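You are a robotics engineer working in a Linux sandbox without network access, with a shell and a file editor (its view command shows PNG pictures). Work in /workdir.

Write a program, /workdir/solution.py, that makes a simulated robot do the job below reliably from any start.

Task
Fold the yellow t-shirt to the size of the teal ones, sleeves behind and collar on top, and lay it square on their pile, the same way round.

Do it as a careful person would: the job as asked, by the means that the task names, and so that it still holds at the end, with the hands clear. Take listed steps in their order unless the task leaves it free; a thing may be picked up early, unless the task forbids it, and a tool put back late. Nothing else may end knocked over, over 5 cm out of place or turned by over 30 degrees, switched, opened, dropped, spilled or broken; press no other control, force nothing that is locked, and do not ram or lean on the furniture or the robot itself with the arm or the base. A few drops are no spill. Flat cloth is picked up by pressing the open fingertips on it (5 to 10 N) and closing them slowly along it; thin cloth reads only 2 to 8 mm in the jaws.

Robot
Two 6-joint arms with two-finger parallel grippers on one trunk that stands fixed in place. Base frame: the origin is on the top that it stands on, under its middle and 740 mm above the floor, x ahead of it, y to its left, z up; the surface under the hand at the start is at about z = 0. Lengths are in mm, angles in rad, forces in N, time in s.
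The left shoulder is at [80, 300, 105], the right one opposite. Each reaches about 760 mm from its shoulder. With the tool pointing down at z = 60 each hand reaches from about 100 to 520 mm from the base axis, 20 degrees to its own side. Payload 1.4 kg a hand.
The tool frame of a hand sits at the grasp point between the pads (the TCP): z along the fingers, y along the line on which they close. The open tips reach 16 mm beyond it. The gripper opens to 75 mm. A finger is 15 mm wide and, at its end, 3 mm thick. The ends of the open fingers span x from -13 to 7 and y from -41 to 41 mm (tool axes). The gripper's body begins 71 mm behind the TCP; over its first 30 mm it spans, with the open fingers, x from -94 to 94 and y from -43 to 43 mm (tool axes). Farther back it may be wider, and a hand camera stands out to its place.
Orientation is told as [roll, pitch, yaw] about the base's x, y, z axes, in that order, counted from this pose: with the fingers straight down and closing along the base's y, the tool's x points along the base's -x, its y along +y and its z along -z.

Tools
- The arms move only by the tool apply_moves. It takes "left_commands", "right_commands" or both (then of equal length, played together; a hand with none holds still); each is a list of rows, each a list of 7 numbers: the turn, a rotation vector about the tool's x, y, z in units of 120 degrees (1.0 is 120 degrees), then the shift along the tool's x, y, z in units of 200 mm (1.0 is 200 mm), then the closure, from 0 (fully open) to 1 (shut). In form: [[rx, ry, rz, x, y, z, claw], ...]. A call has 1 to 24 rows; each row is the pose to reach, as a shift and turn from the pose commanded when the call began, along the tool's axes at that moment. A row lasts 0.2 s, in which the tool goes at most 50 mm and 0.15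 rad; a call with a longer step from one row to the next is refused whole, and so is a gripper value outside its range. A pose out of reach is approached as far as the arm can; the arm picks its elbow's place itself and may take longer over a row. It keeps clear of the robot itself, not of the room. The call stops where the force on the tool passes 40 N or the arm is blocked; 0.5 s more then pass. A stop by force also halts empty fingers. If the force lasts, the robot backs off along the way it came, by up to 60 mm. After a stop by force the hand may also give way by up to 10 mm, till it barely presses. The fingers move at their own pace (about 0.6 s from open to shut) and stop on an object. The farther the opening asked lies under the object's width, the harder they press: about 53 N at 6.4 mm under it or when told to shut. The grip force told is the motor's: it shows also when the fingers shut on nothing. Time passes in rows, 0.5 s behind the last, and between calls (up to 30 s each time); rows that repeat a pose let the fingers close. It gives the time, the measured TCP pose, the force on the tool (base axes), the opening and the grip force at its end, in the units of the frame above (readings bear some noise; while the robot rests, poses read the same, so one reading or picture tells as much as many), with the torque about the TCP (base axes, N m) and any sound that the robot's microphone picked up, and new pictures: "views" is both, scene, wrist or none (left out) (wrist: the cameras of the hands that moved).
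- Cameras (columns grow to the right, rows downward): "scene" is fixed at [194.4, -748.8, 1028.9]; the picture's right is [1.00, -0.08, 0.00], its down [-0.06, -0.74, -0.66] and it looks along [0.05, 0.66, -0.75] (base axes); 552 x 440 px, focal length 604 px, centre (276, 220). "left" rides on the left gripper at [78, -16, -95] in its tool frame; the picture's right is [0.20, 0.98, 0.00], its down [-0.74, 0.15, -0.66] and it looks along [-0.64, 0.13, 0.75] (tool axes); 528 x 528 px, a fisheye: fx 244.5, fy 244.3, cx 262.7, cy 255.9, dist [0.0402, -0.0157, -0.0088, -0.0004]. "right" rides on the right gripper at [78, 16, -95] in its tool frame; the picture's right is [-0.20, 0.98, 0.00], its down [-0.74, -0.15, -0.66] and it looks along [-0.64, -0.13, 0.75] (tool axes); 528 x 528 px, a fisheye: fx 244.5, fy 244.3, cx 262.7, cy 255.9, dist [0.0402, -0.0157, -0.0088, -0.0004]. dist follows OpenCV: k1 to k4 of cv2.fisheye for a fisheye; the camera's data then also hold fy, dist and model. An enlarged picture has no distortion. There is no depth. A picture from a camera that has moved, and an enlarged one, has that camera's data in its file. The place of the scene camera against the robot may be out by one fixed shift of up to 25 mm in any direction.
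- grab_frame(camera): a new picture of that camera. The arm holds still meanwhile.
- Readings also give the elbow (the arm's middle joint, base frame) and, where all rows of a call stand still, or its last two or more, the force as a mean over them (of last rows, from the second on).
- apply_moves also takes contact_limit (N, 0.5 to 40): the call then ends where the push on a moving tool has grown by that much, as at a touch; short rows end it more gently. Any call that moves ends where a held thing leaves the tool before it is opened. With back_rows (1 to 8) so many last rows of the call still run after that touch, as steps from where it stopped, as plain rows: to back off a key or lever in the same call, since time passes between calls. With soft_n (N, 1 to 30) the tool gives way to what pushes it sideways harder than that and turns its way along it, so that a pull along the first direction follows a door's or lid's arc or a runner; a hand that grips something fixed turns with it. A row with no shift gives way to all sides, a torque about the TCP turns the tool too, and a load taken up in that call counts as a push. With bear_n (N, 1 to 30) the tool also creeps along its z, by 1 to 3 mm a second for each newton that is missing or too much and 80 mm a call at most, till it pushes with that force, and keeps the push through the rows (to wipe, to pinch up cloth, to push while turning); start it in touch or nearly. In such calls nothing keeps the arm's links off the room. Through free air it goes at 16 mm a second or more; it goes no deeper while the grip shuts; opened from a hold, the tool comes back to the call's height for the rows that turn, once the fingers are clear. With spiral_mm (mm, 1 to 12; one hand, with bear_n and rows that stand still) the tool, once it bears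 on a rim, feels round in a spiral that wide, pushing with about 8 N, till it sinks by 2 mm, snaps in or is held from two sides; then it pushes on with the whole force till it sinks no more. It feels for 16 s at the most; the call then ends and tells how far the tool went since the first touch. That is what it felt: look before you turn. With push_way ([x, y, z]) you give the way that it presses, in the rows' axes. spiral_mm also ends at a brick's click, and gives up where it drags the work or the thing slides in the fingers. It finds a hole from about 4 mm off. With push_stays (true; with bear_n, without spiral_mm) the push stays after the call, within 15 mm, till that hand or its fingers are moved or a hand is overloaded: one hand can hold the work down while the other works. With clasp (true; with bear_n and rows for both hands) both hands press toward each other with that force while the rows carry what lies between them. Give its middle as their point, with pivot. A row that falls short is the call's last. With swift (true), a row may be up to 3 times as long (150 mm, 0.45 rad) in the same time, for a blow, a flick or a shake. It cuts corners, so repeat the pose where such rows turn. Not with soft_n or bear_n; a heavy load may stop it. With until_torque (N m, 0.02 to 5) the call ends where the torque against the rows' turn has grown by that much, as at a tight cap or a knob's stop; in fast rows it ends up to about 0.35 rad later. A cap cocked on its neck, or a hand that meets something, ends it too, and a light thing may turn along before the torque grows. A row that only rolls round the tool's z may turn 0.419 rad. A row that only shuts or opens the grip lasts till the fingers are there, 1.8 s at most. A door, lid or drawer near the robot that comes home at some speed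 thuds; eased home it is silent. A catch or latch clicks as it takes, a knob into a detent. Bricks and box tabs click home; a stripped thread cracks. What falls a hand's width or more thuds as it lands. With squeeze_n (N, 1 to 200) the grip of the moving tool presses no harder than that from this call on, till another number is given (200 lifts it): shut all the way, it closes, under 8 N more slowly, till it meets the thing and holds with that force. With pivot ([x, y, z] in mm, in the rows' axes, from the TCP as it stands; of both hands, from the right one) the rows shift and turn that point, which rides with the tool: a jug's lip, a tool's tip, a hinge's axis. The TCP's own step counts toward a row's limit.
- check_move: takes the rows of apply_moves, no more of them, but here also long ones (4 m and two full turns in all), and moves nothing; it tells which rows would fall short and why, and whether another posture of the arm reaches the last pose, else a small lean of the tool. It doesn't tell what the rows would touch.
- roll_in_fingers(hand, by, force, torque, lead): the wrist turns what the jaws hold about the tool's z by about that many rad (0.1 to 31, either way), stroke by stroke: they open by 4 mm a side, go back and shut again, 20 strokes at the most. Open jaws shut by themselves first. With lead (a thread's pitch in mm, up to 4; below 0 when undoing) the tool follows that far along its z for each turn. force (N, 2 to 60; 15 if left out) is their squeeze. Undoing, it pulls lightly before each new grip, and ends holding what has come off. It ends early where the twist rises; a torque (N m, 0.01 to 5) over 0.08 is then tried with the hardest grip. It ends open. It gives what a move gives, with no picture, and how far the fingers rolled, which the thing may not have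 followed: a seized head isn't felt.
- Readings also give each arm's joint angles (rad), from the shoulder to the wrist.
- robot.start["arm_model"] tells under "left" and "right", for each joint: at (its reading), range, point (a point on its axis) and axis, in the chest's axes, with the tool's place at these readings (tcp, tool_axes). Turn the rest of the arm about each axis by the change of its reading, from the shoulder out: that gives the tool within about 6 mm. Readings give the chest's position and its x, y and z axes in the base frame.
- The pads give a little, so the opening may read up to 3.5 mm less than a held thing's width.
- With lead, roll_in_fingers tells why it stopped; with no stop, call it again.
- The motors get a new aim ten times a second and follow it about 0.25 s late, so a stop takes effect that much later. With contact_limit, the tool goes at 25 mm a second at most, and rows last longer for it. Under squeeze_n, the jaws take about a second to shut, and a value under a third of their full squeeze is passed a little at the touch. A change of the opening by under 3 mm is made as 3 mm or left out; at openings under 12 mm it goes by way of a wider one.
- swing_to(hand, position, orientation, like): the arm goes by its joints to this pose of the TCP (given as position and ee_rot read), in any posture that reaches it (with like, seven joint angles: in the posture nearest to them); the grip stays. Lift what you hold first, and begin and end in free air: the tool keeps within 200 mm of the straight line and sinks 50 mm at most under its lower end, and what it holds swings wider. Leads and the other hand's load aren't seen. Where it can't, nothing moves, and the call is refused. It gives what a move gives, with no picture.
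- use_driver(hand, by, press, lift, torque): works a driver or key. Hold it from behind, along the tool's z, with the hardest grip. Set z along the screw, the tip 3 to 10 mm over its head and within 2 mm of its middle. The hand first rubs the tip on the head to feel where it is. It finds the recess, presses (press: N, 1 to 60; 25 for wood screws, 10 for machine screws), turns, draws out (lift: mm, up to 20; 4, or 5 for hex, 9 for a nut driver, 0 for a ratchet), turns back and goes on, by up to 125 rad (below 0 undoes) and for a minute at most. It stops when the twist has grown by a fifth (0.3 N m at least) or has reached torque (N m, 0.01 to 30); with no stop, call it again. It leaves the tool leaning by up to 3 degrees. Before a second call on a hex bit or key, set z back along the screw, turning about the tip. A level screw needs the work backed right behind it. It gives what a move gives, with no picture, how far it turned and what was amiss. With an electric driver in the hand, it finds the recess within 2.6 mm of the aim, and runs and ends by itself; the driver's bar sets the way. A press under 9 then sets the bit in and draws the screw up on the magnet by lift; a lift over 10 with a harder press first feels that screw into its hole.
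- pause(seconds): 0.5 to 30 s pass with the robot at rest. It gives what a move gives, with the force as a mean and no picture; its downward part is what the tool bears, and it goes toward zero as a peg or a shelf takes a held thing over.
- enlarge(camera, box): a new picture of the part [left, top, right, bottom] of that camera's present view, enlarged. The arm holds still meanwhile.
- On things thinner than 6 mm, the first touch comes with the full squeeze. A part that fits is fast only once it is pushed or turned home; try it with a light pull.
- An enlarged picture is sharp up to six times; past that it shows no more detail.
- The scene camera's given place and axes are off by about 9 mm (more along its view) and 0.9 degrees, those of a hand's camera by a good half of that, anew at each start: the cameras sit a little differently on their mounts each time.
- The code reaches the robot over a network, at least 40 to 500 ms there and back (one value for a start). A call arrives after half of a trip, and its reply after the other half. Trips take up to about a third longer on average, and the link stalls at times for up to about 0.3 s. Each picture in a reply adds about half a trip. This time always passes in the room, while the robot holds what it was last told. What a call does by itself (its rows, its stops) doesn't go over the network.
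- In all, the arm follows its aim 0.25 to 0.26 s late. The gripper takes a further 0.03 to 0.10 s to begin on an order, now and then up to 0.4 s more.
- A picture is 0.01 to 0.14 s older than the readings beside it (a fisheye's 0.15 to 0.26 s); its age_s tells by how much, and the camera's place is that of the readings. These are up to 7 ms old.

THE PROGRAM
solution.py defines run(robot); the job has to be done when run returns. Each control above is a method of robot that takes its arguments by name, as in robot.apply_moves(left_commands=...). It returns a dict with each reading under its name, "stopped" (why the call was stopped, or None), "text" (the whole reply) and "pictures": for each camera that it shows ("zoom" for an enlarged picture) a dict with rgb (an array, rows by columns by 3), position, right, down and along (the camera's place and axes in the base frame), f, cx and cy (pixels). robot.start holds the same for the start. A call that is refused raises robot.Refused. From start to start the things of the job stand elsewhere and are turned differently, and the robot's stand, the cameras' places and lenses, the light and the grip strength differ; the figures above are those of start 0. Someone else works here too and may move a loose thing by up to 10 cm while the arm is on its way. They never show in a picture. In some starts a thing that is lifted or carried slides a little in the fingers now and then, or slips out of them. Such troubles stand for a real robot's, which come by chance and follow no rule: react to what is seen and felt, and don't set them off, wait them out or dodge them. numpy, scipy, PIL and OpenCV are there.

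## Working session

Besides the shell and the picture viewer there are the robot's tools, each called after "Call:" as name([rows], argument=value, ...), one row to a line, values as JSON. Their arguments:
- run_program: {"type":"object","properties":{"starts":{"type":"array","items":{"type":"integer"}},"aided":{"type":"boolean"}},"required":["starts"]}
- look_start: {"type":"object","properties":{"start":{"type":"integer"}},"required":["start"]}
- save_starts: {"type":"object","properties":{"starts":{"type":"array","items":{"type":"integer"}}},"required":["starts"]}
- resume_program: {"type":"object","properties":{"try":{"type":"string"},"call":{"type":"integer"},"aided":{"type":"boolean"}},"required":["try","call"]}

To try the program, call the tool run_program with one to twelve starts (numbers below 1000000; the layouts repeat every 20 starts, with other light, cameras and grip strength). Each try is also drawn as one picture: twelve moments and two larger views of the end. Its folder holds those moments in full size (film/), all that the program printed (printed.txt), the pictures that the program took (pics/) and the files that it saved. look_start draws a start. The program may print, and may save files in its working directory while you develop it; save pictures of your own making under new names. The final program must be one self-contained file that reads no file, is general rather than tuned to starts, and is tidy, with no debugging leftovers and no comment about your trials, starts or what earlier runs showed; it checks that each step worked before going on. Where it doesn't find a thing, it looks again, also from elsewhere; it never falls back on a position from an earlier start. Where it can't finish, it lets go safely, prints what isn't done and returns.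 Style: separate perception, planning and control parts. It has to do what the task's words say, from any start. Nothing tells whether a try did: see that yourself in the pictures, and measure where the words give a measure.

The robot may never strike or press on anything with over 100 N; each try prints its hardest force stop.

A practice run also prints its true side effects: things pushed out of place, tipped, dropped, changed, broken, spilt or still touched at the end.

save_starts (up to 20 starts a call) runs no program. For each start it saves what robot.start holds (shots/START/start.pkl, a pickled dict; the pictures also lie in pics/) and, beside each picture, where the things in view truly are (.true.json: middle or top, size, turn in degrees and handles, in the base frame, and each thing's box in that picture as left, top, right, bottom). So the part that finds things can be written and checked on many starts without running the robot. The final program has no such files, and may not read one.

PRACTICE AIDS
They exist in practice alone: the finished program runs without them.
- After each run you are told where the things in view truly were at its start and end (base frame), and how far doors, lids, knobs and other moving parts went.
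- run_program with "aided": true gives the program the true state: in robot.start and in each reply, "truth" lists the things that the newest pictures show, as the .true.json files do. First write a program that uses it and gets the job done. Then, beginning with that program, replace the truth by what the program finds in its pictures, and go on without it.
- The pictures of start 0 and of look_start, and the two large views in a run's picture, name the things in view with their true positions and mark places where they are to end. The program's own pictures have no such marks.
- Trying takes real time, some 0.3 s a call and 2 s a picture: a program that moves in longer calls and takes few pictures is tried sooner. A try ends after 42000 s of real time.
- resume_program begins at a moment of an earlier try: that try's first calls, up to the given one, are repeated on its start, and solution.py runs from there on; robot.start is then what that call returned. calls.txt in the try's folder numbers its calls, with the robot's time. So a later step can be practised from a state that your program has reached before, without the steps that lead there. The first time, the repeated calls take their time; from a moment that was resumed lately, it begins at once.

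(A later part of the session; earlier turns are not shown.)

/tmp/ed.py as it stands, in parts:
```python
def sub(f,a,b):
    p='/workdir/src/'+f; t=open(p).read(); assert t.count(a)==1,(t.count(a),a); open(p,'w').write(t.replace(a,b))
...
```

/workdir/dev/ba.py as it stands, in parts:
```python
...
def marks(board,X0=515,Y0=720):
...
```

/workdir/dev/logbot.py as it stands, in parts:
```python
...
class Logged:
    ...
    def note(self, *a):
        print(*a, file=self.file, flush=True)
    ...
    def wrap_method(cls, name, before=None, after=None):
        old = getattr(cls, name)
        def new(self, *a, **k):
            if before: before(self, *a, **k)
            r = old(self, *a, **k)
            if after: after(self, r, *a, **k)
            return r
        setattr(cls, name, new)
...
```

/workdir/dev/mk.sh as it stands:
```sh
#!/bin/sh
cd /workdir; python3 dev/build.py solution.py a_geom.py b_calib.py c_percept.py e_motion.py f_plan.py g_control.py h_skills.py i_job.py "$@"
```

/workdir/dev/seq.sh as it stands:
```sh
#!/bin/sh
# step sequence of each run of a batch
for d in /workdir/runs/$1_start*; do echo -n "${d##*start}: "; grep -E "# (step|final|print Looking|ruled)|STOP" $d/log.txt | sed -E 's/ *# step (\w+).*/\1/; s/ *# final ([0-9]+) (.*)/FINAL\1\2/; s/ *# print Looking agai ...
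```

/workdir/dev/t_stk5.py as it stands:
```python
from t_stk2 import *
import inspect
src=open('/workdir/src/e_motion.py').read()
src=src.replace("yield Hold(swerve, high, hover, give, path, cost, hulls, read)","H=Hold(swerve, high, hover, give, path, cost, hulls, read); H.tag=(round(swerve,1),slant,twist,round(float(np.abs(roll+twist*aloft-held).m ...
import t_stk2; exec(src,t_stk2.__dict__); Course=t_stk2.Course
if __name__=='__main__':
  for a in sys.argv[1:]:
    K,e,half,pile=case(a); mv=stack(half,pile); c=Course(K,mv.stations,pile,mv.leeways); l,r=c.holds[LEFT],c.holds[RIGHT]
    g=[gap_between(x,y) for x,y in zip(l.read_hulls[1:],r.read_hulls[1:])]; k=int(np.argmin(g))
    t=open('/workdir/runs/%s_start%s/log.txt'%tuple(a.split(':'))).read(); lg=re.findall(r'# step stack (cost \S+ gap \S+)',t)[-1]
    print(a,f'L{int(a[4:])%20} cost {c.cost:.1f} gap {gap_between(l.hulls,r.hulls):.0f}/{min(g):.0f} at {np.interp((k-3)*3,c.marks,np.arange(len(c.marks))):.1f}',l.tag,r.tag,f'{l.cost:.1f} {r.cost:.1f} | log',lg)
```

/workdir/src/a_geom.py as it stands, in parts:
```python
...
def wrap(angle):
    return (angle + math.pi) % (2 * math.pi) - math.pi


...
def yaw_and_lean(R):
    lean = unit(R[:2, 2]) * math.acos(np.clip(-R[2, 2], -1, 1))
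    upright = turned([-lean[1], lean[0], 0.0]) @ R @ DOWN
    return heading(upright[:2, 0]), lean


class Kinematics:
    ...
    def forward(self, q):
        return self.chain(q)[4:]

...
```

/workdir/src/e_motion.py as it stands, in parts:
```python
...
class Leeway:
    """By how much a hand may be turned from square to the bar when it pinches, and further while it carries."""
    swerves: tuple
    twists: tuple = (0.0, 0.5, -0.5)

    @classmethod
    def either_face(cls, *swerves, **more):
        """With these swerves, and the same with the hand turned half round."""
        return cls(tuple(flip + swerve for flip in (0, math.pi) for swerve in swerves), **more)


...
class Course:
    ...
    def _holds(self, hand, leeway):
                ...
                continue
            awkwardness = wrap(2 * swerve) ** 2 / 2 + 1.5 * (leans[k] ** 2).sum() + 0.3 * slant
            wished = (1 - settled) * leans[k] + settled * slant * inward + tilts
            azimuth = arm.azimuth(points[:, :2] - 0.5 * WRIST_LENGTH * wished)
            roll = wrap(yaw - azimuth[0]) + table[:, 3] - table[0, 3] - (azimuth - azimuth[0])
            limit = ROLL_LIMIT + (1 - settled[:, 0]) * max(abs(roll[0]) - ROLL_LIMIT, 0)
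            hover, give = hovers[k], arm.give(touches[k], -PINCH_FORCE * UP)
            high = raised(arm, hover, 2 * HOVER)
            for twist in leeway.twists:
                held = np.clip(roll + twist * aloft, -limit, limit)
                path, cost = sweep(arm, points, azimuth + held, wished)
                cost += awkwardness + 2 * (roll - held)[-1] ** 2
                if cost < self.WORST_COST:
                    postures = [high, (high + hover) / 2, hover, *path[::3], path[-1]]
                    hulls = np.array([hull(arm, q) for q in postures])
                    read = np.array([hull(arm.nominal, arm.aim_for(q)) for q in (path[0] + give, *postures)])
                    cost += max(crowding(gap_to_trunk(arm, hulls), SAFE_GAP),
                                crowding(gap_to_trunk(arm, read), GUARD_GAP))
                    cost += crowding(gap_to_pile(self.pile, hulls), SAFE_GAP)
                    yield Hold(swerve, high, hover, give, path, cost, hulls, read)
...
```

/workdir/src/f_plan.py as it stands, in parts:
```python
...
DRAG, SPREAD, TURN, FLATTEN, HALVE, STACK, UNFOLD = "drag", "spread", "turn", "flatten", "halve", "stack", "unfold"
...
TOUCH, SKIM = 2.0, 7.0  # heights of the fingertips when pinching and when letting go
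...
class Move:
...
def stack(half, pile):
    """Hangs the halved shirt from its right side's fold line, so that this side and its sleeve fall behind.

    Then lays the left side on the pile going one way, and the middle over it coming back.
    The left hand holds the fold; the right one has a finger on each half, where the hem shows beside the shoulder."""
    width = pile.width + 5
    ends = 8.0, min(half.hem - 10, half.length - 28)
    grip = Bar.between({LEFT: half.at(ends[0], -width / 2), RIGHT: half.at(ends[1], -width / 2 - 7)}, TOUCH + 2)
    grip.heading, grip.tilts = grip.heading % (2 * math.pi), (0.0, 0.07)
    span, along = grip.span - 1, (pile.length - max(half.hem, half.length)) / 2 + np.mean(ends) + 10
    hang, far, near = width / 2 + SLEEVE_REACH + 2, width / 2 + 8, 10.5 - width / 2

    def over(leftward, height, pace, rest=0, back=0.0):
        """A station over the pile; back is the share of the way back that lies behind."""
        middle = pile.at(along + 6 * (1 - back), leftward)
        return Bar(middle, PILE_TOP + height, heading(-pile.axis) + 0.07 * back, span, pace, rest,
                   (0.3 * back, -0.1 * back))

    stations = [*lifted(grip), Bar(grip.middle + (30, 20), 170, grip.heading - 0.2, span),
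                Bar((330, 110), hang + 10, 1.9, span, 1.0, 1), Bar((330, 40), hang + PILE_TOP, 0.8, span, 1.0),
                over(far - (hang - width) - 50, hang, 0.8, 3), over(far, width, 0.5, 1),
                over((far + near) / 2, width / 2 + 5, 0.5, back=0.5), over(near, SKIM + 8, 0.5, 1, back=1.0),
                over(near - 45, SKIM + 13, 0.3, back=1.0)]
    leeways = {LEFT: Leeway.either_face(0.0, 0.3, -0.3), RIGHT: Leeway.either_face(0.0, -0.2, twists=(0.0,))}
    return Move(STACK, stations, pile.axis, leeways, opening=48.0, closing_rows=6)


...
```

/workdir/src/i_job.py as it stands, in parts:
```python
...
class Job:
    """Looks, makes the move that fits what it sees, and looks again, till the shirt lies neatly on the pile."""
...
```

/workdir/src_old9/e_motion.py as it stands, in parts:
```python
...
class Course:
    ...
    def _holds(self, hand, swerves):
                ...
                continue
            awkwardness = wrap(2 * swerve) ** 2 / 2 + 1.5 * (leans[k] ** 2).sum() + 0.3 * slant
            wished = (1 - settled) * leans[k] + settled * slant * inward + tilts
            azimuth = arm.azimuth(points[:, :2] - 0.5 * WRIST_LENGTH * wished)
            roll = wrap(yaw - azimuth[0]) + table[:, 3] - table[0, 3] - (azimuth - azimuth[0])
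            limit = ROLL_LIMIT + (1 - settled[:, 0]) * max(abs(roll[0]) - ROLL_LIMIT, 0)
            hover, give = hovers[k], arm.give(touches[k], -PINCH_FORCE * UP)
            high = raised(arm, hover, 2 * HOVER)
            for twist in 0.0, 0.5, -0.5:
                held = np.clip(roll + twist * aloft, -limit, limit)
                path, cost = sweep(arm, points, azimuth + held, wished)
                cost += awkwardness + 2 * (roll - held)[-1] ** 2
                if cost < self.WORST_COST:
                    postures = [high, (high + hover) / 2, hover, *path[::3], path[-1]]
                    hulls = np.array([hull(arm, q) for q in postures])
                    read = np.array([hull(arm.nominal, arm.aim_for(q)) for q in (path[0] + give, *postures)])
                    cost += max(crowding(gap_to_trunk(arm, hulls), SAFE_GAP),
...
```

```bash
cd /workdir; python3 - <<'E'
exec(open('/tmp/ed.py').read())
sub('e_motion.py','''    """By how much a hand may be turned from square to the bar when it pinches, and further while it carries."""
    swerves: tuple
    twists: tuple = (0.0, 0.5, -0.5)
''','''    """The swerves from square to the bar with which a hand may pinch, and what it costs to twist the cloth then."""
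    swerves: tuple
    twist_cost: float = 2.0
''')
sub('e_motion.py','for twist in leeway.twists:','for twist in 0.0, 0.5, -0.5:')
sub('e_motion.py','cost += awkwardness + 2 * (roll - held)[-1] ** 2','cost += awkwardness + leeway.twist_cost * (roll - held)[-1] ** 2')
sub('f_plan.py','twists=(0.0,))','twist_cost=16.0)')
sub('f_plan.py','''                over(near - 45, SKIM + 13, 0.3, back=1.0)]''','''                replace(over(near - 45, SKIM + 13, 0.3, back=1.0), tilts=(0.3, -0.3))]''')
E
cd dev; python3 t_stk5.py 016:{72,74,80} 018:{104,110,111} 018:130 018:131 018:150; cat > e12.py <<'E'


VARIANTS = {}


def experiment(bot, wrap_method):
    Job.ROUNDS_TO_REFOLD = 99
    def tags(J, r, top):
        move, c = r
        if move.kind == STACK:
            K = J.skills.kinematics
            bot.note("   # leans", *[f"{h[0]} {[np.r_[wrap(2 * (yaw_and_lean(R)[0] - c.stations[k].heading)) / 2, yaw_and_lean(R)[1]].round(2).tolist() for k in (0, 5, 6, 8) for R in [K[h].forward(c.paths[h][c.marks[k]])[1]]]}" for h in HANDS])
    wrap_method(Job, "approach", after=tags)
E
./mk.sh dev/logbot.py dev/e12.py; timeout 500 python3 fake.py 3 f7.py 2>&1 | grep -E "# (step|final|print|leans)" | cut -c1-330 | head -14
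```

```text
016:72 L12 cost 2.5 gap 29/30 at 6.0 (3.1, 0.6, -0.5, 1.05) (0.0, 0.6, 0.0, 0.01) 1.4 0.2 | log cost 7.2 gap 28/19
016:74 L14 cost 1.3 gap 33/34 at 0.0 (3.1, 0.6, -0.5, 0.75) (0.0, 0.3, 0.0, 0.0) 0.8 0.2 | log cost 1.6 gap 39/37
016:80 L0 cost 2.2 gap 27/29 at 0.0 (3.4, 0.6, 0.0, 0.08) (0.0, 0.3, 0.0, 0.01) 0.9 0.2 | log cost 1.4 gap 39/41
018:104 L4 cost 1.7 gap 43/37 at 6.0 (3.1, 0.6, 0.5, 0.06) (0.0, 0.6, 0.0, 0.0) 1.5 0.2 | log cost 3.2 gap 24/26
018:110 L10 cost 4.1 gap 22/14 at 6.7 (3.4, 0.6, 0.0, 0.31) (0.0, 0.3, 0.0, 0.0) 1.1 0.3 | log cost 7.0 gap 17/8
018:111 L11 cost 1.6 gap 32/32 at 0.0 (3.4, 0.6, -0.5, 0.79) (0.0, 0.3, 0.0, 0.0) 1.1 0.2 | log cost 7.1 gap 16/11
018:130 L10 cost 3.8 gap 23/16 at 6.7 (3.4, 0.6, -0.5, 0.81) (0.0, 0.3, 0.0, 0.0) 1.1 0.3 | log cost 7.0 gap 17/8
018:131 L11 cost 2.8 gap 27/30 at 0.0 (3.1, 0.6, 0.5, 0.09) (0.0, 0.3, 0.0, 0.0) 1.4 0.2 | log cost 8.7 gap 12/7
018:150 L10 cost 4.3 gap 22/17 at 7.0 (3.4, 0.6, 0.0, 0.31) (0.0, 0.3, 0.0, 0.0) 1.7 0.3 | log cost 6.1 gap 18/13
   # step spread cost 2.7 gap 37/34 l [360. 262.] swerve 0.30 r [179. 153.] swerve 0.60
   # step turn cost 1.2 gap 44/43 l [467. 317.] swerve 0.00 r [448.  36.] swerve -0.00
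   # step flatten cost 4.9 gap 49/47 l [204.  41.] swerve -0.00 r [470.   5.] swerve 0.25
   # step halve cost 0.1 gap 66/63 l [385. 325.] swerve 0.00 r [303.  39.] swerve -0.00
   # step stack cost 1.4 gap 44/43 l [202. 142.] swerve 0.00 r [370.  83.] swerve 0.00
   # leans l [[0.0, 0.57, -0.2], [0.36, 0.18, -0.94], [0.17, -0.01, -1.05], [0.32, -0.36, -0.61]] r [[0.0, -0.07, 0.1], [-0.0, 0.86, 0.4], [0.0, 0.6, 0.03], [0.0, 0.58, 0.17]]
   # final 58 ["its edges are off the pile's", "its size is not the pile's", 'its collar is out of place']
   # print Not done: the shirt is on the pile, but its edges are off the pile's and its size is not the pile's and its collar is out of place.
   # print sim 59 calls, real 22
```

Call:
run_program(starts=[170,190,210,151,171,96,97,98,100,102,124,127])

```text
start 170: the program ran to its end; ended at 173 s after 51 calls; force stops 0; side effects: none; picture: runs/019_start170/film.png
truly, at the start (base frame, mm): yellow t-shirt middle [279.0, 207.0, 32.0], its own corners (two of the hem, then the upper outer ends) [[275.0, 286.0, 1.0], [283.0, 214.0, 1.0], [181.0, 158.0, 1.0], [356.0, 262.0, 1.0]], the middle of its top edge [257.0, 123.0, 5.0], 20% lying open; folded teal t-shirt middle [301.0, -189.0, 40.0], turned 77.0 degrees; folded teal t-shirt middle [291.0, -188.0, 19.0], turned 74.0 degrees; white board middle [295.0, -192.0, 5.0], turned 75.0 degrees
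truly, at the end (base frame, mm): yellow t-shirt middle [312.0, -189.0, 64.0], its own corners (two of the hem, then the upper outer ends) [[226.0, -147.0, 52.0], [201.0, -119.0, 51.0], [287.0, -204.0, 59.0], [340.0, -142.0, 51.0]], the middle of its top edge [212.0, -171.0, 61.0], 27% lying open
Done.
sim 51 calls, real 2830

start 190: the program ran to its end; ended at 264 s after 77 calls; force stops 0; side effects: none; picture: runs/019_start190/film.png
truly, at the start (base frame, mm): yellow t-shirt middle [279.0, 207.0, 32.0], its own corners (two of the hem, then the upper outer ends) [[275.0, 286.0, 1.0], [283.0, 214.0, 1.0], [181.0, 158.0, 1.0], [356.0, 262.0, 1.0]], the middle of its top edge [257.0, 123.0, 5.0], 20% lying open; folded teal t-shirt middle [301.0, -189.0, 40.0], turned 77.0 degrees; folded teal t-shirt middle [291.0, -188.0, 19.0], turned 74.0 degrees; white board middle [295.0, -192.0, 5.0], turned 75.0 degrees
truly, at the end (base frame, mm): yellow t-shirt middle [316.0, -184.0, 63.0], its own corners (two of the hem, then the upper outer ends) [[227.0, -141.0, 52.0], [210.0, -127.0, 52.0], [305.0, -196.0, 64.0], [334.0, -119.0, 52.0]], the middle of its top edge [209.0, -169.0, 61.0], 27% lying open
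Done.
sim 77 calls, real 3617

start 210: the program ran to its end; ended at 183 s after 51 calls; force stops 0; side effects: none; picture: runs/019_start210/film.png
truly, at the start (base frame, mm): yellow t-shirt middle [279.0, 207.0, 32.0], its own corners (two of the hem, then the upper outer ends) [[275.0, 286.0, 1.0], [283.0, 214.0, 1.0], [181.0, 158.0, 1.0], [356.0, 262.0, 1.0]], the middle of its top edge [257.0, 123.0, 5.0], 20% lying open; folded teal t-shirt middle [301.0, -189.0, 40.0], turned 77.0 degrees; folded teal t-shirt middle [291.0, -188.0, 19.0], turned 74.0 degrees; white board middle [295.0, -192.0, 5.0], turned 75.0 degrees
truly, at the end (base frame, mm): yellow t-shirt middle [311.0, -187.0, 63.0], its own corners (two of the hem, then the upper outer ends) [[213.0, -156.0, 52.0], [203.0, -138.0, 52.0], [279.0, -219.0, 70.0], [340.0, -125.0, 51.0]], the middle of its top edge [208.0, -171.0, 69.0], 26% lying open
Done.
sim 51 calls, real 2883

start 151: the program ran to its end; ended at 190 s after 53 calls; force stops 0; side effects: none; picture: runs/019_start151/film.png
truly, at the start (base frame, mm): yellow t-shirt middle [279.0, 207.0, 32.0], its own corners (two of the hem, then the upper outer ends) [[275.0, 286.0, 1.0], [283.0, 214.0, 1.0], [181.0, 158.0, 1.0], [356.0, 262.0, 1.0]], the middle of its top edge [257.0, 123.0, 5.0], 20% lying open; folded teal t-shirt middle [289.0, -180.0, 40.0], turned 79.0 degrees; folded teal t-shirt middle [279.0, -178.0, 19.0], turned 76.0 degrees; white board middle [283.0, -183.0, 5.0], turned 77.0 degrees
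truly, at the end (base frame, mm): yellow t-shirt middle [296.0, -179.0, 63.0], its own corners (two of the hem, then the upper outer ends) [[217.0, -139.0, 52.0], [194.0, -119.0, 52.0], [277.0, -192.0, 66.0], [309.0, -117.0, 52.0]], the middle of its top edge [186.0, -163.0, 57.0], 27% lying open
Done.
sim 53 calls, real 2875

start 171: the program ran to its end; ended at 196 s after 53 calls; force stops 0; side effects: none; picture: runs/019_start171/film.png
truly, at the start (base frame, mm): yellow t-shirt middle [279.0, 207.0, 32.0], its own corners (two of the hem, then the upper outer ends) [[275.0, 286.0, 1.0], [283.0, 214.0, 1.0], [181.0, 158.0, 1.0], [356.0, 262.0, 1.0]], the middle of its top edge [257.0, 123.0, 5.0], 20% lying open; folded teal t-shirt middle [289.0, -180.0, 40.0], turned 79.0 degrees; folded teal t-shirt middle [279.0, -178.0, 19.0], turned 76.0 degrees; white board middle [283.0, -183.0, 5.0], turned 77.0 degrees
truly, at the end (base frame, mm): yellow t-shirt middle [302.0, -174.0, 64.0], its own corners (two of the hem, then the upper outer ends) [[216.0, -120.0, 52.0], [204.0, -128.0, 52.0], [280.0, -203.0, 68.0], [327.0, -103.0, 56.0]], the middle of its top edge [195.0, -169.0, 63.0], 25% lying open
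Done.
sim 53 calls, real 2773

start 96: the program ran to its end; ended at 172 s after 54 calls; force stops 0; side effects: none; picture: runs/019_start96/film.png
truly, at the start (base frame, mm): yellow t-shirt middle [279.0, 207.0, 32.0], its own corners (two of the hem, then the upper outer ends) [[275.0, 286.0, 1.0], [283.0, 214.0, 1.0], [181.0, 158.0, 1.0], [356.0, 262.0, 1.0]], the middle of its top edge [257.0, 123.0, 5.0], 20% lying open; folded teal t-shirt middle [323.0, -175.0, 40.0], turned 89.0 degrees; folded teal t-shirt middle [313.0, -177.0, 19.0], turned 87.0 degrees; white board middle [318.0, -180.0, 5.0], turned 88.0 degrees
truly, at the end (base frame, mm): yellow t-shirt middle [327.0, -173.0, 64.0], its own corners (two of the hem, then the upper outer ends) [[223.0, -153.0, 52.0], [212.0, -127.0, 52.0], [324.0, -216.0, 64.0], [309.0, -126.0, 51.0]], the middle of its top edge [227.0, -167.0, 62.0], 26% lying open
Done.
sim 54 calls, real 2686

start 97: the program ran to its end; ended at 221 s after 62 calls; force stops 0; side effects: none; picture: runs/019_start97/film.png
truly, at the start (base frame, mm): yellow t-shirt middle [261.0, 213.0, 32.0], its own corners (two of the hem, then the upper outer ends) [[265.0, 134.0, 1.0], [257.0, 206.0, 1.0], [359.0, 262.0, 1.0], [184.0, 158.0, 1.0]], the middle of its top edge [283.0, 297.0, 5.0], 20% lying open; folded teal t-shirt middle [333.0, -177.0, 40.0], turned 91.0 degrees; folded teal t-shirt middle [323.0, -181.0, 19.0], turned 89.0 degrees; white board middle [328.0, -181.0, 5.0], turned 90.0 degrees
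truly, at the end (base frame, mm): yellow t-shirt middle [329.0, -173.0, 64.0], its own corners (two of the hem, then the upper outer ends) [[225.0, -192.0, 52.0], [230.0, -143.0, 52.0], [310.0, -182.0, 70.0], [308.0, -137.0, 52.0]], the middle of its top edge [217.0, -164.0, 64.0], 27% lying open
Done.
sim 62 calls, real 3294

start 98: the program ran to its end; ended at 198 s after 51 calls; force stops 0; side effects: none; picture: runs/019_start98/film.png
truly, at the start (base frame, mm): yellow t-shirt middle [279.0, 207.0, 32.0], its own corners (two of the hem, then the upper outer ends) [[275.0, 286.0, 1.0], [283.0, 214.0, 1.0], [181.0, 158.0, 1.0], [356.0, 262.0, 1.0]], the middle of its top edge [257.0, 123.0, 5.0], 20% lying open; folded teal t-shirt middle [317.0, -175.0, 40.0], turned 92.0 degrees; folded teal t-shirt middle [307.0, -180.0, 19.0], turned 89.0 degrees; white board middle [312.0, -180.0, 5.0], turned 91.0 degrees
truly, at the end (base frame, mm): yellow t-shirt middle [318.0, -167.0, 63.0], its own corners (two of the hem, then the upper outer ends) [[219.0, -155.0, 53.0], [221.0, -91.0, 59.0], [274.0, -186.0, 60.0], [322.0, -129.0, 54.0]], the middle of its top edge [214.0, -171.0, 63.0], 27% lying open
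Done.
sim 51 calls, real 2998

start 100: the program ran to its end; ended at 181 s after 51 calls; force stops 0; side effects: none; picture: runs/019_start100/film.png
truly, at the start (base frame, mm): yellow t-shirt middle [279.0, 207.0, 32.0], its own corners (two of the hem, then the upper outer ends) [[275.0, 286.0, 1.0], [283.0, 214.0, 1.0], [181.0, 158.0, 1.0], [356.0, 262.0, 1.0]], the middle of its top edge [257.0, 123.0, 5.0], 20% lying open; folded teal t-shirt middle [308.0, -191.0, 40.0], turned 91.0 degrees; folded teal t-shirt middle [298.0, -195.0, 19.0], turned 89.0 degrees; white board middle [303.0, -195.0, 5.0], turned 90.0 degrees
truly, at the end (base frame, mm): yellow t-shirt middle [311.0, -192.0, 63.0], its own corners (two of the hem, then the upper outer ends) [[209.0, -196.0, 52.0], [207.0, -162.0, 52.0], [295.0, -203.0, 65.0], [300.0, -158.0, 51.0]], the middle of its top edge [206.0, -186.0, 63.0], 28% lying open
Done.
sim 51 calls, real 2886

start 102: the program ran to its end; ended at 412 s after 115 calls; force stops 0; side effects: none; picture: runs/019_start102/film.png
truly, at the start (base frame, mm): yellow t-shirt middle [279.0, 207.0, 32.0], its own corners (two of the hem, then the upper outer ends) [[275.0, 286.0, 1.0], [283.0, 214.0, 1.0], [181.0, 158.0, 1.0], [356.0, 262.0, 1.0]], the middle of its top edge [257.0, 123.0, 5.0], 20% lying open; folded teal t-shirt middle [336.0, -184.0, 40.0], turned 87.0 degrees; folded teal t-shirt middle [326.0, -184.0, 19.0], turned 85.0 degrees; white board middle [331.0, -188.0, 5.0], turned 86.0 degrees
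truly, at the end (base frame, mm): yellow t-shirt middle [336.0, -178.0, 64.0], its own corners (two of the hem, then the upper outer ends) [[249.0, -146.0, 52.0], [243.0, -124.0, 52.0], [307.0, -197.0, 62.0], [318.0, -135.0, 51.0]], the middle of its top edge [235.0, -168.0, 63.0], 27% lying open
Not done: the shirt is on the pile, but it is creased.
sim 115 calls, real 4849

start 124: the program ran to its end; ended at 210 s after 62 calls; force stops 0; side effects: none; picture: runs/019_start124/film.png
truly, at the start (base frame, mm): yellow t-shirt middle [261.0, 213.0, 32.0], its own corners (two of the hem, then the upper outer ends) [[265.0, 134.0, 1.0], [257.0, 206.0, 1.0], [359.0, 262.0, 1.0], [184.0, 158.0, 1.0]], the middle of its top edge [283.0, 297.0, 5.0], 20% lying open; folded teal t-shirt middle [335.0, -178.0, 40.0], turned 83.0 degrees; folded teal t-shirt middle [325.0, -174.0, 19.0], turned 81.0 degrees; white board middle [329.0, -182.0, 5.0], turned 82.0 degrees
truly, at the end (base frame, mm): yellow t-shirt middle [332.0, -178.0, 64.0], its own corners (two of the hem, then the upper outer ends) [[239.0, -154.0, 52.0], [234.0, -137.0, 52.0], [310.0, -195.0, 68.0], [333.0, -144.0, 51.0]], the middle of its top edge [224.0, -160.0, 69.0], 27% lying open
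Done.
sim 62 calls, real 3140

start 127: the program ran to its end; ended at 196 s after 53 calls; force stops 0; side effects: none; picture: runs/019_start127/film.png
truly, at the start (base frame, mm): yellow t-shirt middle [279.0, 207.0, 32.0], its own corners (two of the hem, then the upper outer ends) [[275.0, 286.0, 1.0], [283.0, 214.0, 1.0], [181.0, 158.0, 1.0], [356.0, 262.0, 1.0]], the middle of its top edge [257.0, 123.0, 5.0], 20% lying open; folded teal t-shirt middle [318.0, -194.0, 40.0], turned 86.0 degrees; folded teal t-shirt middle [308.0, -193.0, 19.0], turned 83.0 degrees; white board middle [312.0, -198.0, 5.0], turned 85.0 degrees
truly, at the end (base frame, mm): yellow t-shirt middle [317.0, -188.0, 64.0], its own corners (two of the hem, then the upper outer ends) [[224.0, -170.0, 52.0], [219.0, -157.0, 52.0], [297.0, -212.0, 64.0], [295.0, -156.0, 57.0]], the middle of its top edge [214.0, -172.0, 62.0], 26% lying open
Done.
sim 53 calls, real 2921
```

```bash
cd /workdir/dev; ./seq.sh 019; python3 t_all.py 019 2>/dev/null; python3 t_fin.py 019 170 190 210 151 171 96 97 98 100 102 124 127 >/dev/null
```

```text
100: sp fl ha ST FINAL50[] 

102: sp fl ha XX sp fl ha XX sp fl ha XX ST FINAL114['it is creased'] 

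124: sp tu fl ha X ST FINAL61[] 

127: sp fl ha X ST FINAL52[] 

151: sp fl ha X ST FINAL52[] 

170: sp fl ha ST FINAL50[] 

171: sp fl ha X ST FINAL52[] 

190: sp fl ha sp fl ha ST FINAL76[] 

210: sp fl ha ST FINAL50[] 

96: sp fl ha XX ST FINAL53[] 

97: sp tu fl ha X ST FINAL61[] 

98: sp fl ha ST FINAL50[] 

19:100 L0 |   4  -4  10   8 |   7  -3  12  15 |  -0  18 |   4  26 |  -3  -9 |  11  -4  96  -8 
19:102 L2 |   7  -4  -6  12 |   9   2  -2  22 |   4   6 |  11  21 | -11  -3 |  12  -1  97  11 1
19:124 L4 |   5  -8   6   7 |  11  -7   8  17 |  -3  12 |   4  25 |  -1  -2 |  11  -3  98   1 
19:127 L7 |   4  -6  -2   9 |  10  -5   0  19 |  -2   7 |   5  19 |   1 -13 |  11  -3  98   3 
19:151 L11|   1  -1   1   7 |   7   6   4  16 |   0   8 |  13  19 |   3   9 |   7  -4  98  -2 
19:170 L10|   1   4  -3   8 |   3  10  -1  16 |   5   5 |  13  15 | -10   8 |   8  -2  96   8 
19:171 L11|   4   7 -12   3 |   6   8 -11   6 |  10  -9 |  15  -5 | -10  15 |  14  -0  97   9 
19:190 L10|  -2   5  -7   7 |   1   9  -5  11 |   4   0 |  10   7 |  -5  10 |   7  -0  98   3 
19:210 L10|   4  -1  -4   2 |   6   7  -1  13 |   4  -2 |  13  11 | -12   8 |   8  -5  98   7 
19:96  L16|   8  -1  -2   1 |  11   2  -1  10 |   6  -2 |  13   9 | -12  -7 |  16  -3  98  12 
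19:97  L17|   7  -6   5  13 |   9  -4   6  21 |   2  17 |   5  27 |  -2 -10 |  12  -1  97 -11 
19:98  L18|  10  -3  -3  16 |  12  -3  -1  27 |   6  13 |  10  26 |  -7   1 |  11  -3  95   3 
edges(collar,fold,far,near) | max | size l,w | box l,w | collar | gap angle fill hem
[ 4.5 -1.5 -1.3  7.5  7.8  1.8  0.7 16.   3.   6.2  9.6 16.7 -5.9  0.6 10.7 -2.5 97.2  3. ]
[3.1 4.6 5.7 4.3 3.3 5.8 5.7 5.5 3.7 8.  3.9 9.3 5.2 8.8 2.6 1.5 0.9 6.8]
```

View /tmp/v.png

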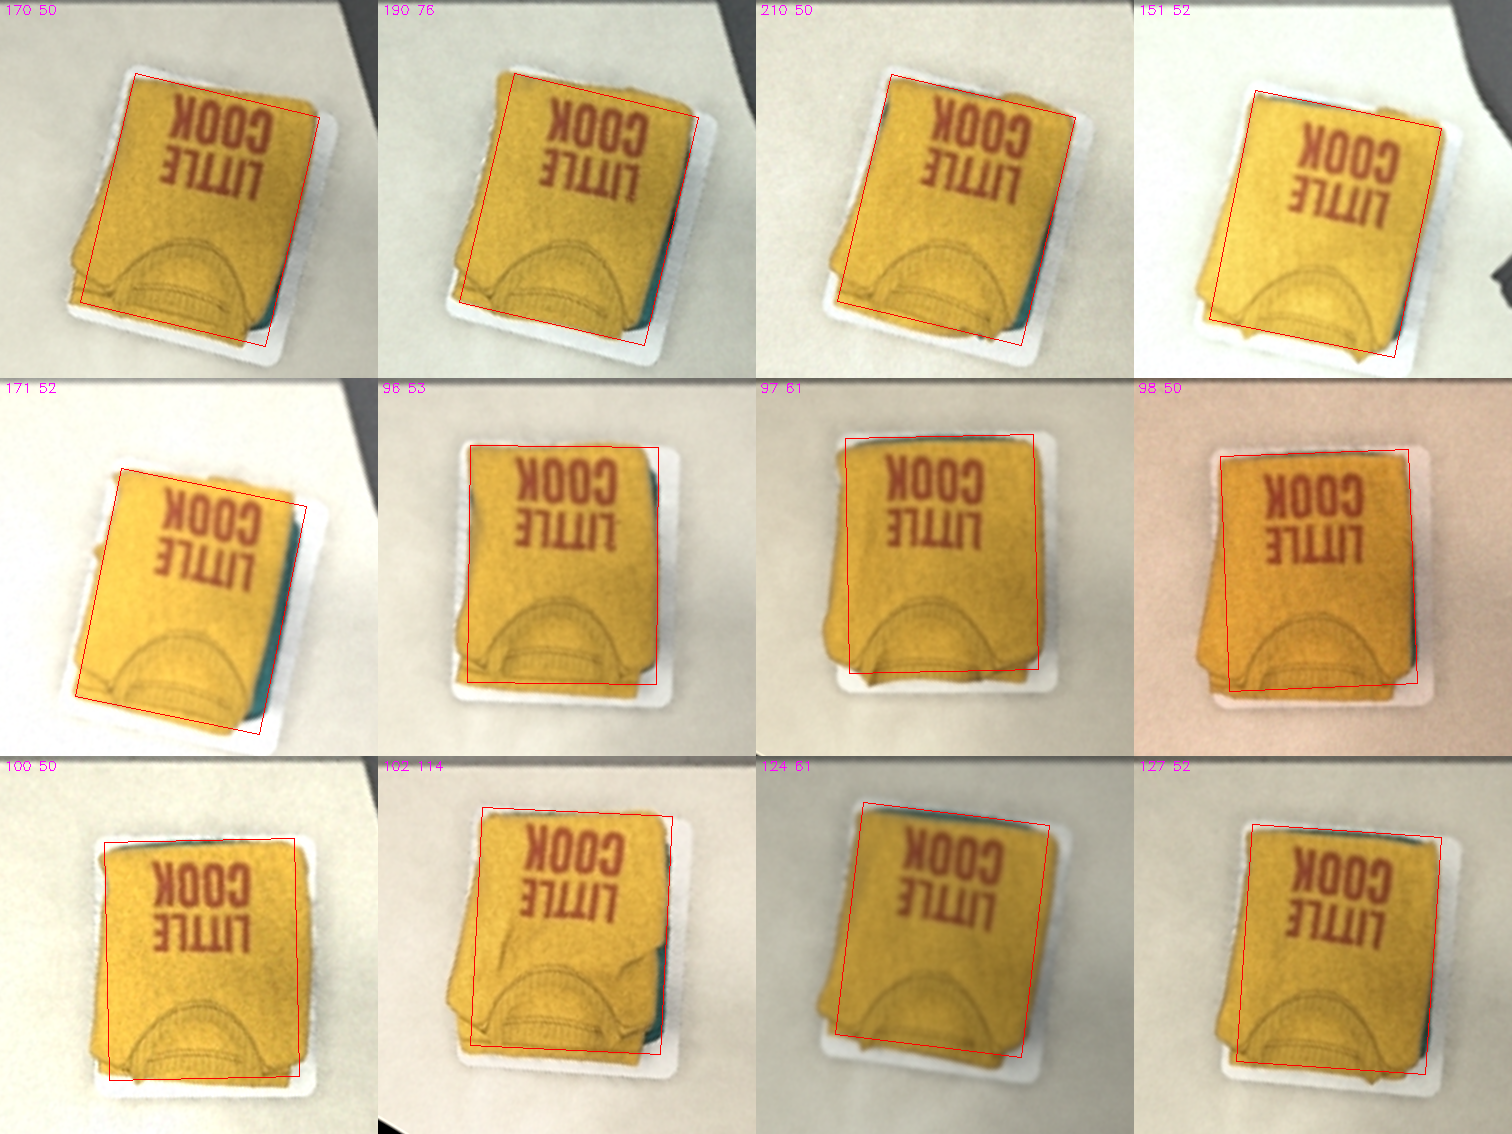

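```bash
cd /workdir/dev; python3 t_stk3.py 2>/dev/null | grep "^019" | cut -c1-175; grep -E "check_move|ruled|# step|overview|leans" ../runs/019_start102/log.txt | cut -c1-330 | sed -n 7,40p; grep -E "overview" ../runs/019_start190/log.txt | cut -c1-260
```

```text
019:170 L10 h -13 c[ 302. -190.] 3.6  0.30 hem   8 | fold far/near   -9    2 far [-1. -6.] near [-1. 12.] print  -3   1 | err L [1. 7.] 6 R [-3. -2.] 3
019:190 L10 h -13 c[ 302. -191.] 2.3  0.30 hem   3 | fold far/near   -8   -1 far [ -5. -11.] near [5. 8.] print   0  -0 | err L [3. 6.] 7 R [-4. -2.] 3
019:210 L10 h -13 c[ 302. -190.] 3.7  0.30 hem   7 | fold far/near   -5    3 far [ -2. -10.] near [-4.  9.] print   1   5 | err L [2. 8.] 7 R [-2. -0.] 3
019:151 L11 h -12 c[ 289. -182.] 4.6  0.30 hem  -2 | fold far/near   -4    5 far [ 3. -4.] near [ 1. 12.] print  10   9 | err L [4. 5.] 4 R [-3. -2.] 3
019:171 L11 h -12 c[ 289. -181.] 5.6  0.30 hem   9 | fold far/near   -8   -1 far [-11. -15.] near [-1.  4.] print  -3   5 | err L [3. 8.] 8 R [-3.  1.] 0
019:124 L4  h  -7 c[ 334. -178.] 2.1  0.30 hem   1 | fold far/near    7    9 far [7. 2.] near [ 2. 11.] print  10   1 | err L [5. 6.] 9 R [-3. -0.] 3
019:127 L7  h  -4 c[ 316. -194.] 5.8  0.30 hem   3 | fold far/near    7    6 far [-2. -4.] near [ 2. 14.] print   6  -1 | err L [1. 5.] 5 R [-2. -0.] 3
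019:102 L2  h  -3 c[ 333. -184.] 5.2  0.30 hem  11 | fold far/near   -1    7 far [-5. -8.] near [ 1. 19.] print   1  -0 | err L [5. 4.] 5 R [-2.  1.] 3
019:96  L16 h  -1 c[ 322. -176.] 4.0  0.30 hem  12 | fold far/near   -1    2 far [-7. -1.] near [-4.  7.] print  -1   3 | err L [1. 6.] 5 R [-1.  1.] 3
019:100 L0  h   1 c[ 307. -191.] 2.8  0.30 hem  -8 | fold far/near    3    7 far [10.  9.] near [ 1. 11.] print   6   2 | err L [2. 7.] 8 R [-2.  0.] 3
019:97  L17 h   1 c[ 332. -177.] 1.7  0.30 hem -11 | fold far/near    6    7 far [4. 5.] near [ 5. 19.] print   8  -4 | err L [4. 3.] 5 R [-3. -1.] 5
019:98  L18 h   2 c[ 317. -176.] 1.2  0.30 hem   3 | fold far/near    5    4 far [-3. -5.] near [ 1. 23.] print   8  -1 | err L [3. 6.] 4 R [-3. -1.] 3
   # overview 31 area 136493 print 0.99 Oblong(foot=array([133.55, 243.55]), axis=array([ 0.94, -0.33]), length=430.0, width=np.float64(323.5055086051659))
33 check_move rows 21 t=None real 2/1443   every row is in reach
   # step halve cost 0.1 gap 75/72 l [388. 317.] swerve -0.00 r [286.  27.] swerve 0.00
   # overview 40 area 78594 print 1.07 Half(foot=array([236.26, 220.26]), axis=array([ 0.95, -0.31]), length=np.float64(213.5462482947007), width=324.0, hem=np.float64(219.06264779951485))
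42 check_move rows 22 t=None real 2/1994   left hand would fall short: row 3 (row 3: the arm would meet the robot's body; short by 5.0 mm and 0.0 rad; no clear posture reaches the last pose from here)
   # ruled out ['left']
44 check_move rows 22 t=None real 2/2002   left hand would fall short: row 3 (row 3: the arm would meet the robot's body; short by 18.0 mm and 0.035 rad; no clear posture reaches the last pose from here)
   # ruled out ['left']
46 check_move rows 20 t=None real 2/2030   every row is in reach
   # step spread cost 0.1 gap 152/153 l [413. 380.] swerve -0.00 r [310.   9.] swerve 0.00
   # overview 54 area 116112 print 0.00
56 check_move rows 21 t=None real 2/2793   every row is in reach
   # step flatten cost 1.6 gap 53/71 l [494. 306.] swerve -0.25 r [471.  20.] swerve -0.30
   # overview 61 area 129074 print 1.01 Oblong(foot=array([131.89, 246.5 ]), axis=array([ 0.95, -0.32]), length=430.0, width=np.float64(321.11982543913507))
63 check_move rows 21 t=None real 2/3141   every row is in reach
   # step halve cost 0.1 gap 73/70 l [386. 321.] swerve 0.00 r [287.  32.] swerve 0.00
   # overview 70 area 77121 print 1.06 Half(foot=array([236.82, 226.6 ]), axis=array([ 0.95, -0.31]), length=np.float64(214.0402340874803), width=314.0, hem=np.float64(217.24716391933205))
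72 check_move rows 22 t=None real 1/3393   left hand would fall short: row 3 (row 3: the arm would meet the robot's body; short by 18.0 mm and 0.035 rad; no clear posture reaches the last pose from here)
   # ruled out ['left']
74 check_move rows 22 t=None real 1/3397   left hand would fall short: row 3 (row 3: the arm would meet the robot's body; short by 18.0 mm and 0.035 rad; no clear posture reaches the last pose from here)
   # ruled out ['left']
76 check_move rows 20 t=None real 1/3412   every row is in reach
   # step spread cost 0.1 gap 151/149 l [418. 372.] swerve -0.00 r [305.   7.] swerve 0.00
   # overview 84 area 115192 print 0.00
86 check_move rows 21 t=None real 1/3757   every row is in reach
   # step flatten cost 1.8 gap 96/109 l [494. 301.] swerve -0.25 r [465.  25.] swerve -0.60
   # overview 91 area 128123 print 1.00 Oblong(foot=array([127.6 , 257.61]), axis=array([ 0.94, -0.35]), length=430.0, width=np.float64(318.1841618713942))
93 check_move rows 21 t=None real 1/4041   every row is in reach
   # step halve cost 0.2 gap 78/66 l [383. 323.] swerve 0.30 r [277.  40.] swerve 0.00
   # overview 100 area 77890 print 1.04 Half(foot=array([232.52, 223.02]), axis=array([ 0.94, -0.35]), length=np.float64(211.83158400945487), width=316.0, hem=np.float64(222.7376236650886))
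102 check_move rows 22 t=None real 1/4270   left hand would fall short: row 3 (row 3: the arm would meet the robot's body; short by 13.0 mm and 0.017 rad; no clear posture reaches the last pose from here)
   # ruled out ['left']
104 check_move rows 22 t=None real 1/4274   left hand would fall short: row 3 (row 3: the arm would meet the robot's body; short by 9.0 mm and 0.017 rad; no clear posture reaches the last pose from here)
   # ruled out ['left']
   # overview 14 area 27019 print 0.00
   # overview 24 area 97869 print 0.00
   # overview 31 area 133647 print 1.05 Oblong(foot=array([145.64, 239.76]), axis=array([ 0.94, -0.35]), length=430.0, width=np.float64(322.68619922638317))
   # overview 40 area 78691 print 1.09 Half(foot=array([229.41, 218.39]), axis=array([ 0.95, -0.32]), length=np.float64(206.61426407575166), width=314.0, hem=np.float64(229.01338049738882))
   # overview 50 area 115829 print 0.00
   # overview 57 area 127983 print 1.05 Oblong(foot=array([135.75, 254.33]), axis=array([ 0.96, -0.29]), length=430.0, width=np.float64(323.3805300530711))
   # overview 66 area 77853 print 1.09 Half(foot=array([231.31, 223.44]), axis=array([ 0.93, -0.36]), length=np.float64(214.08025927182098), width=326.0, hem=np.float64(217.16636077922607))
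```

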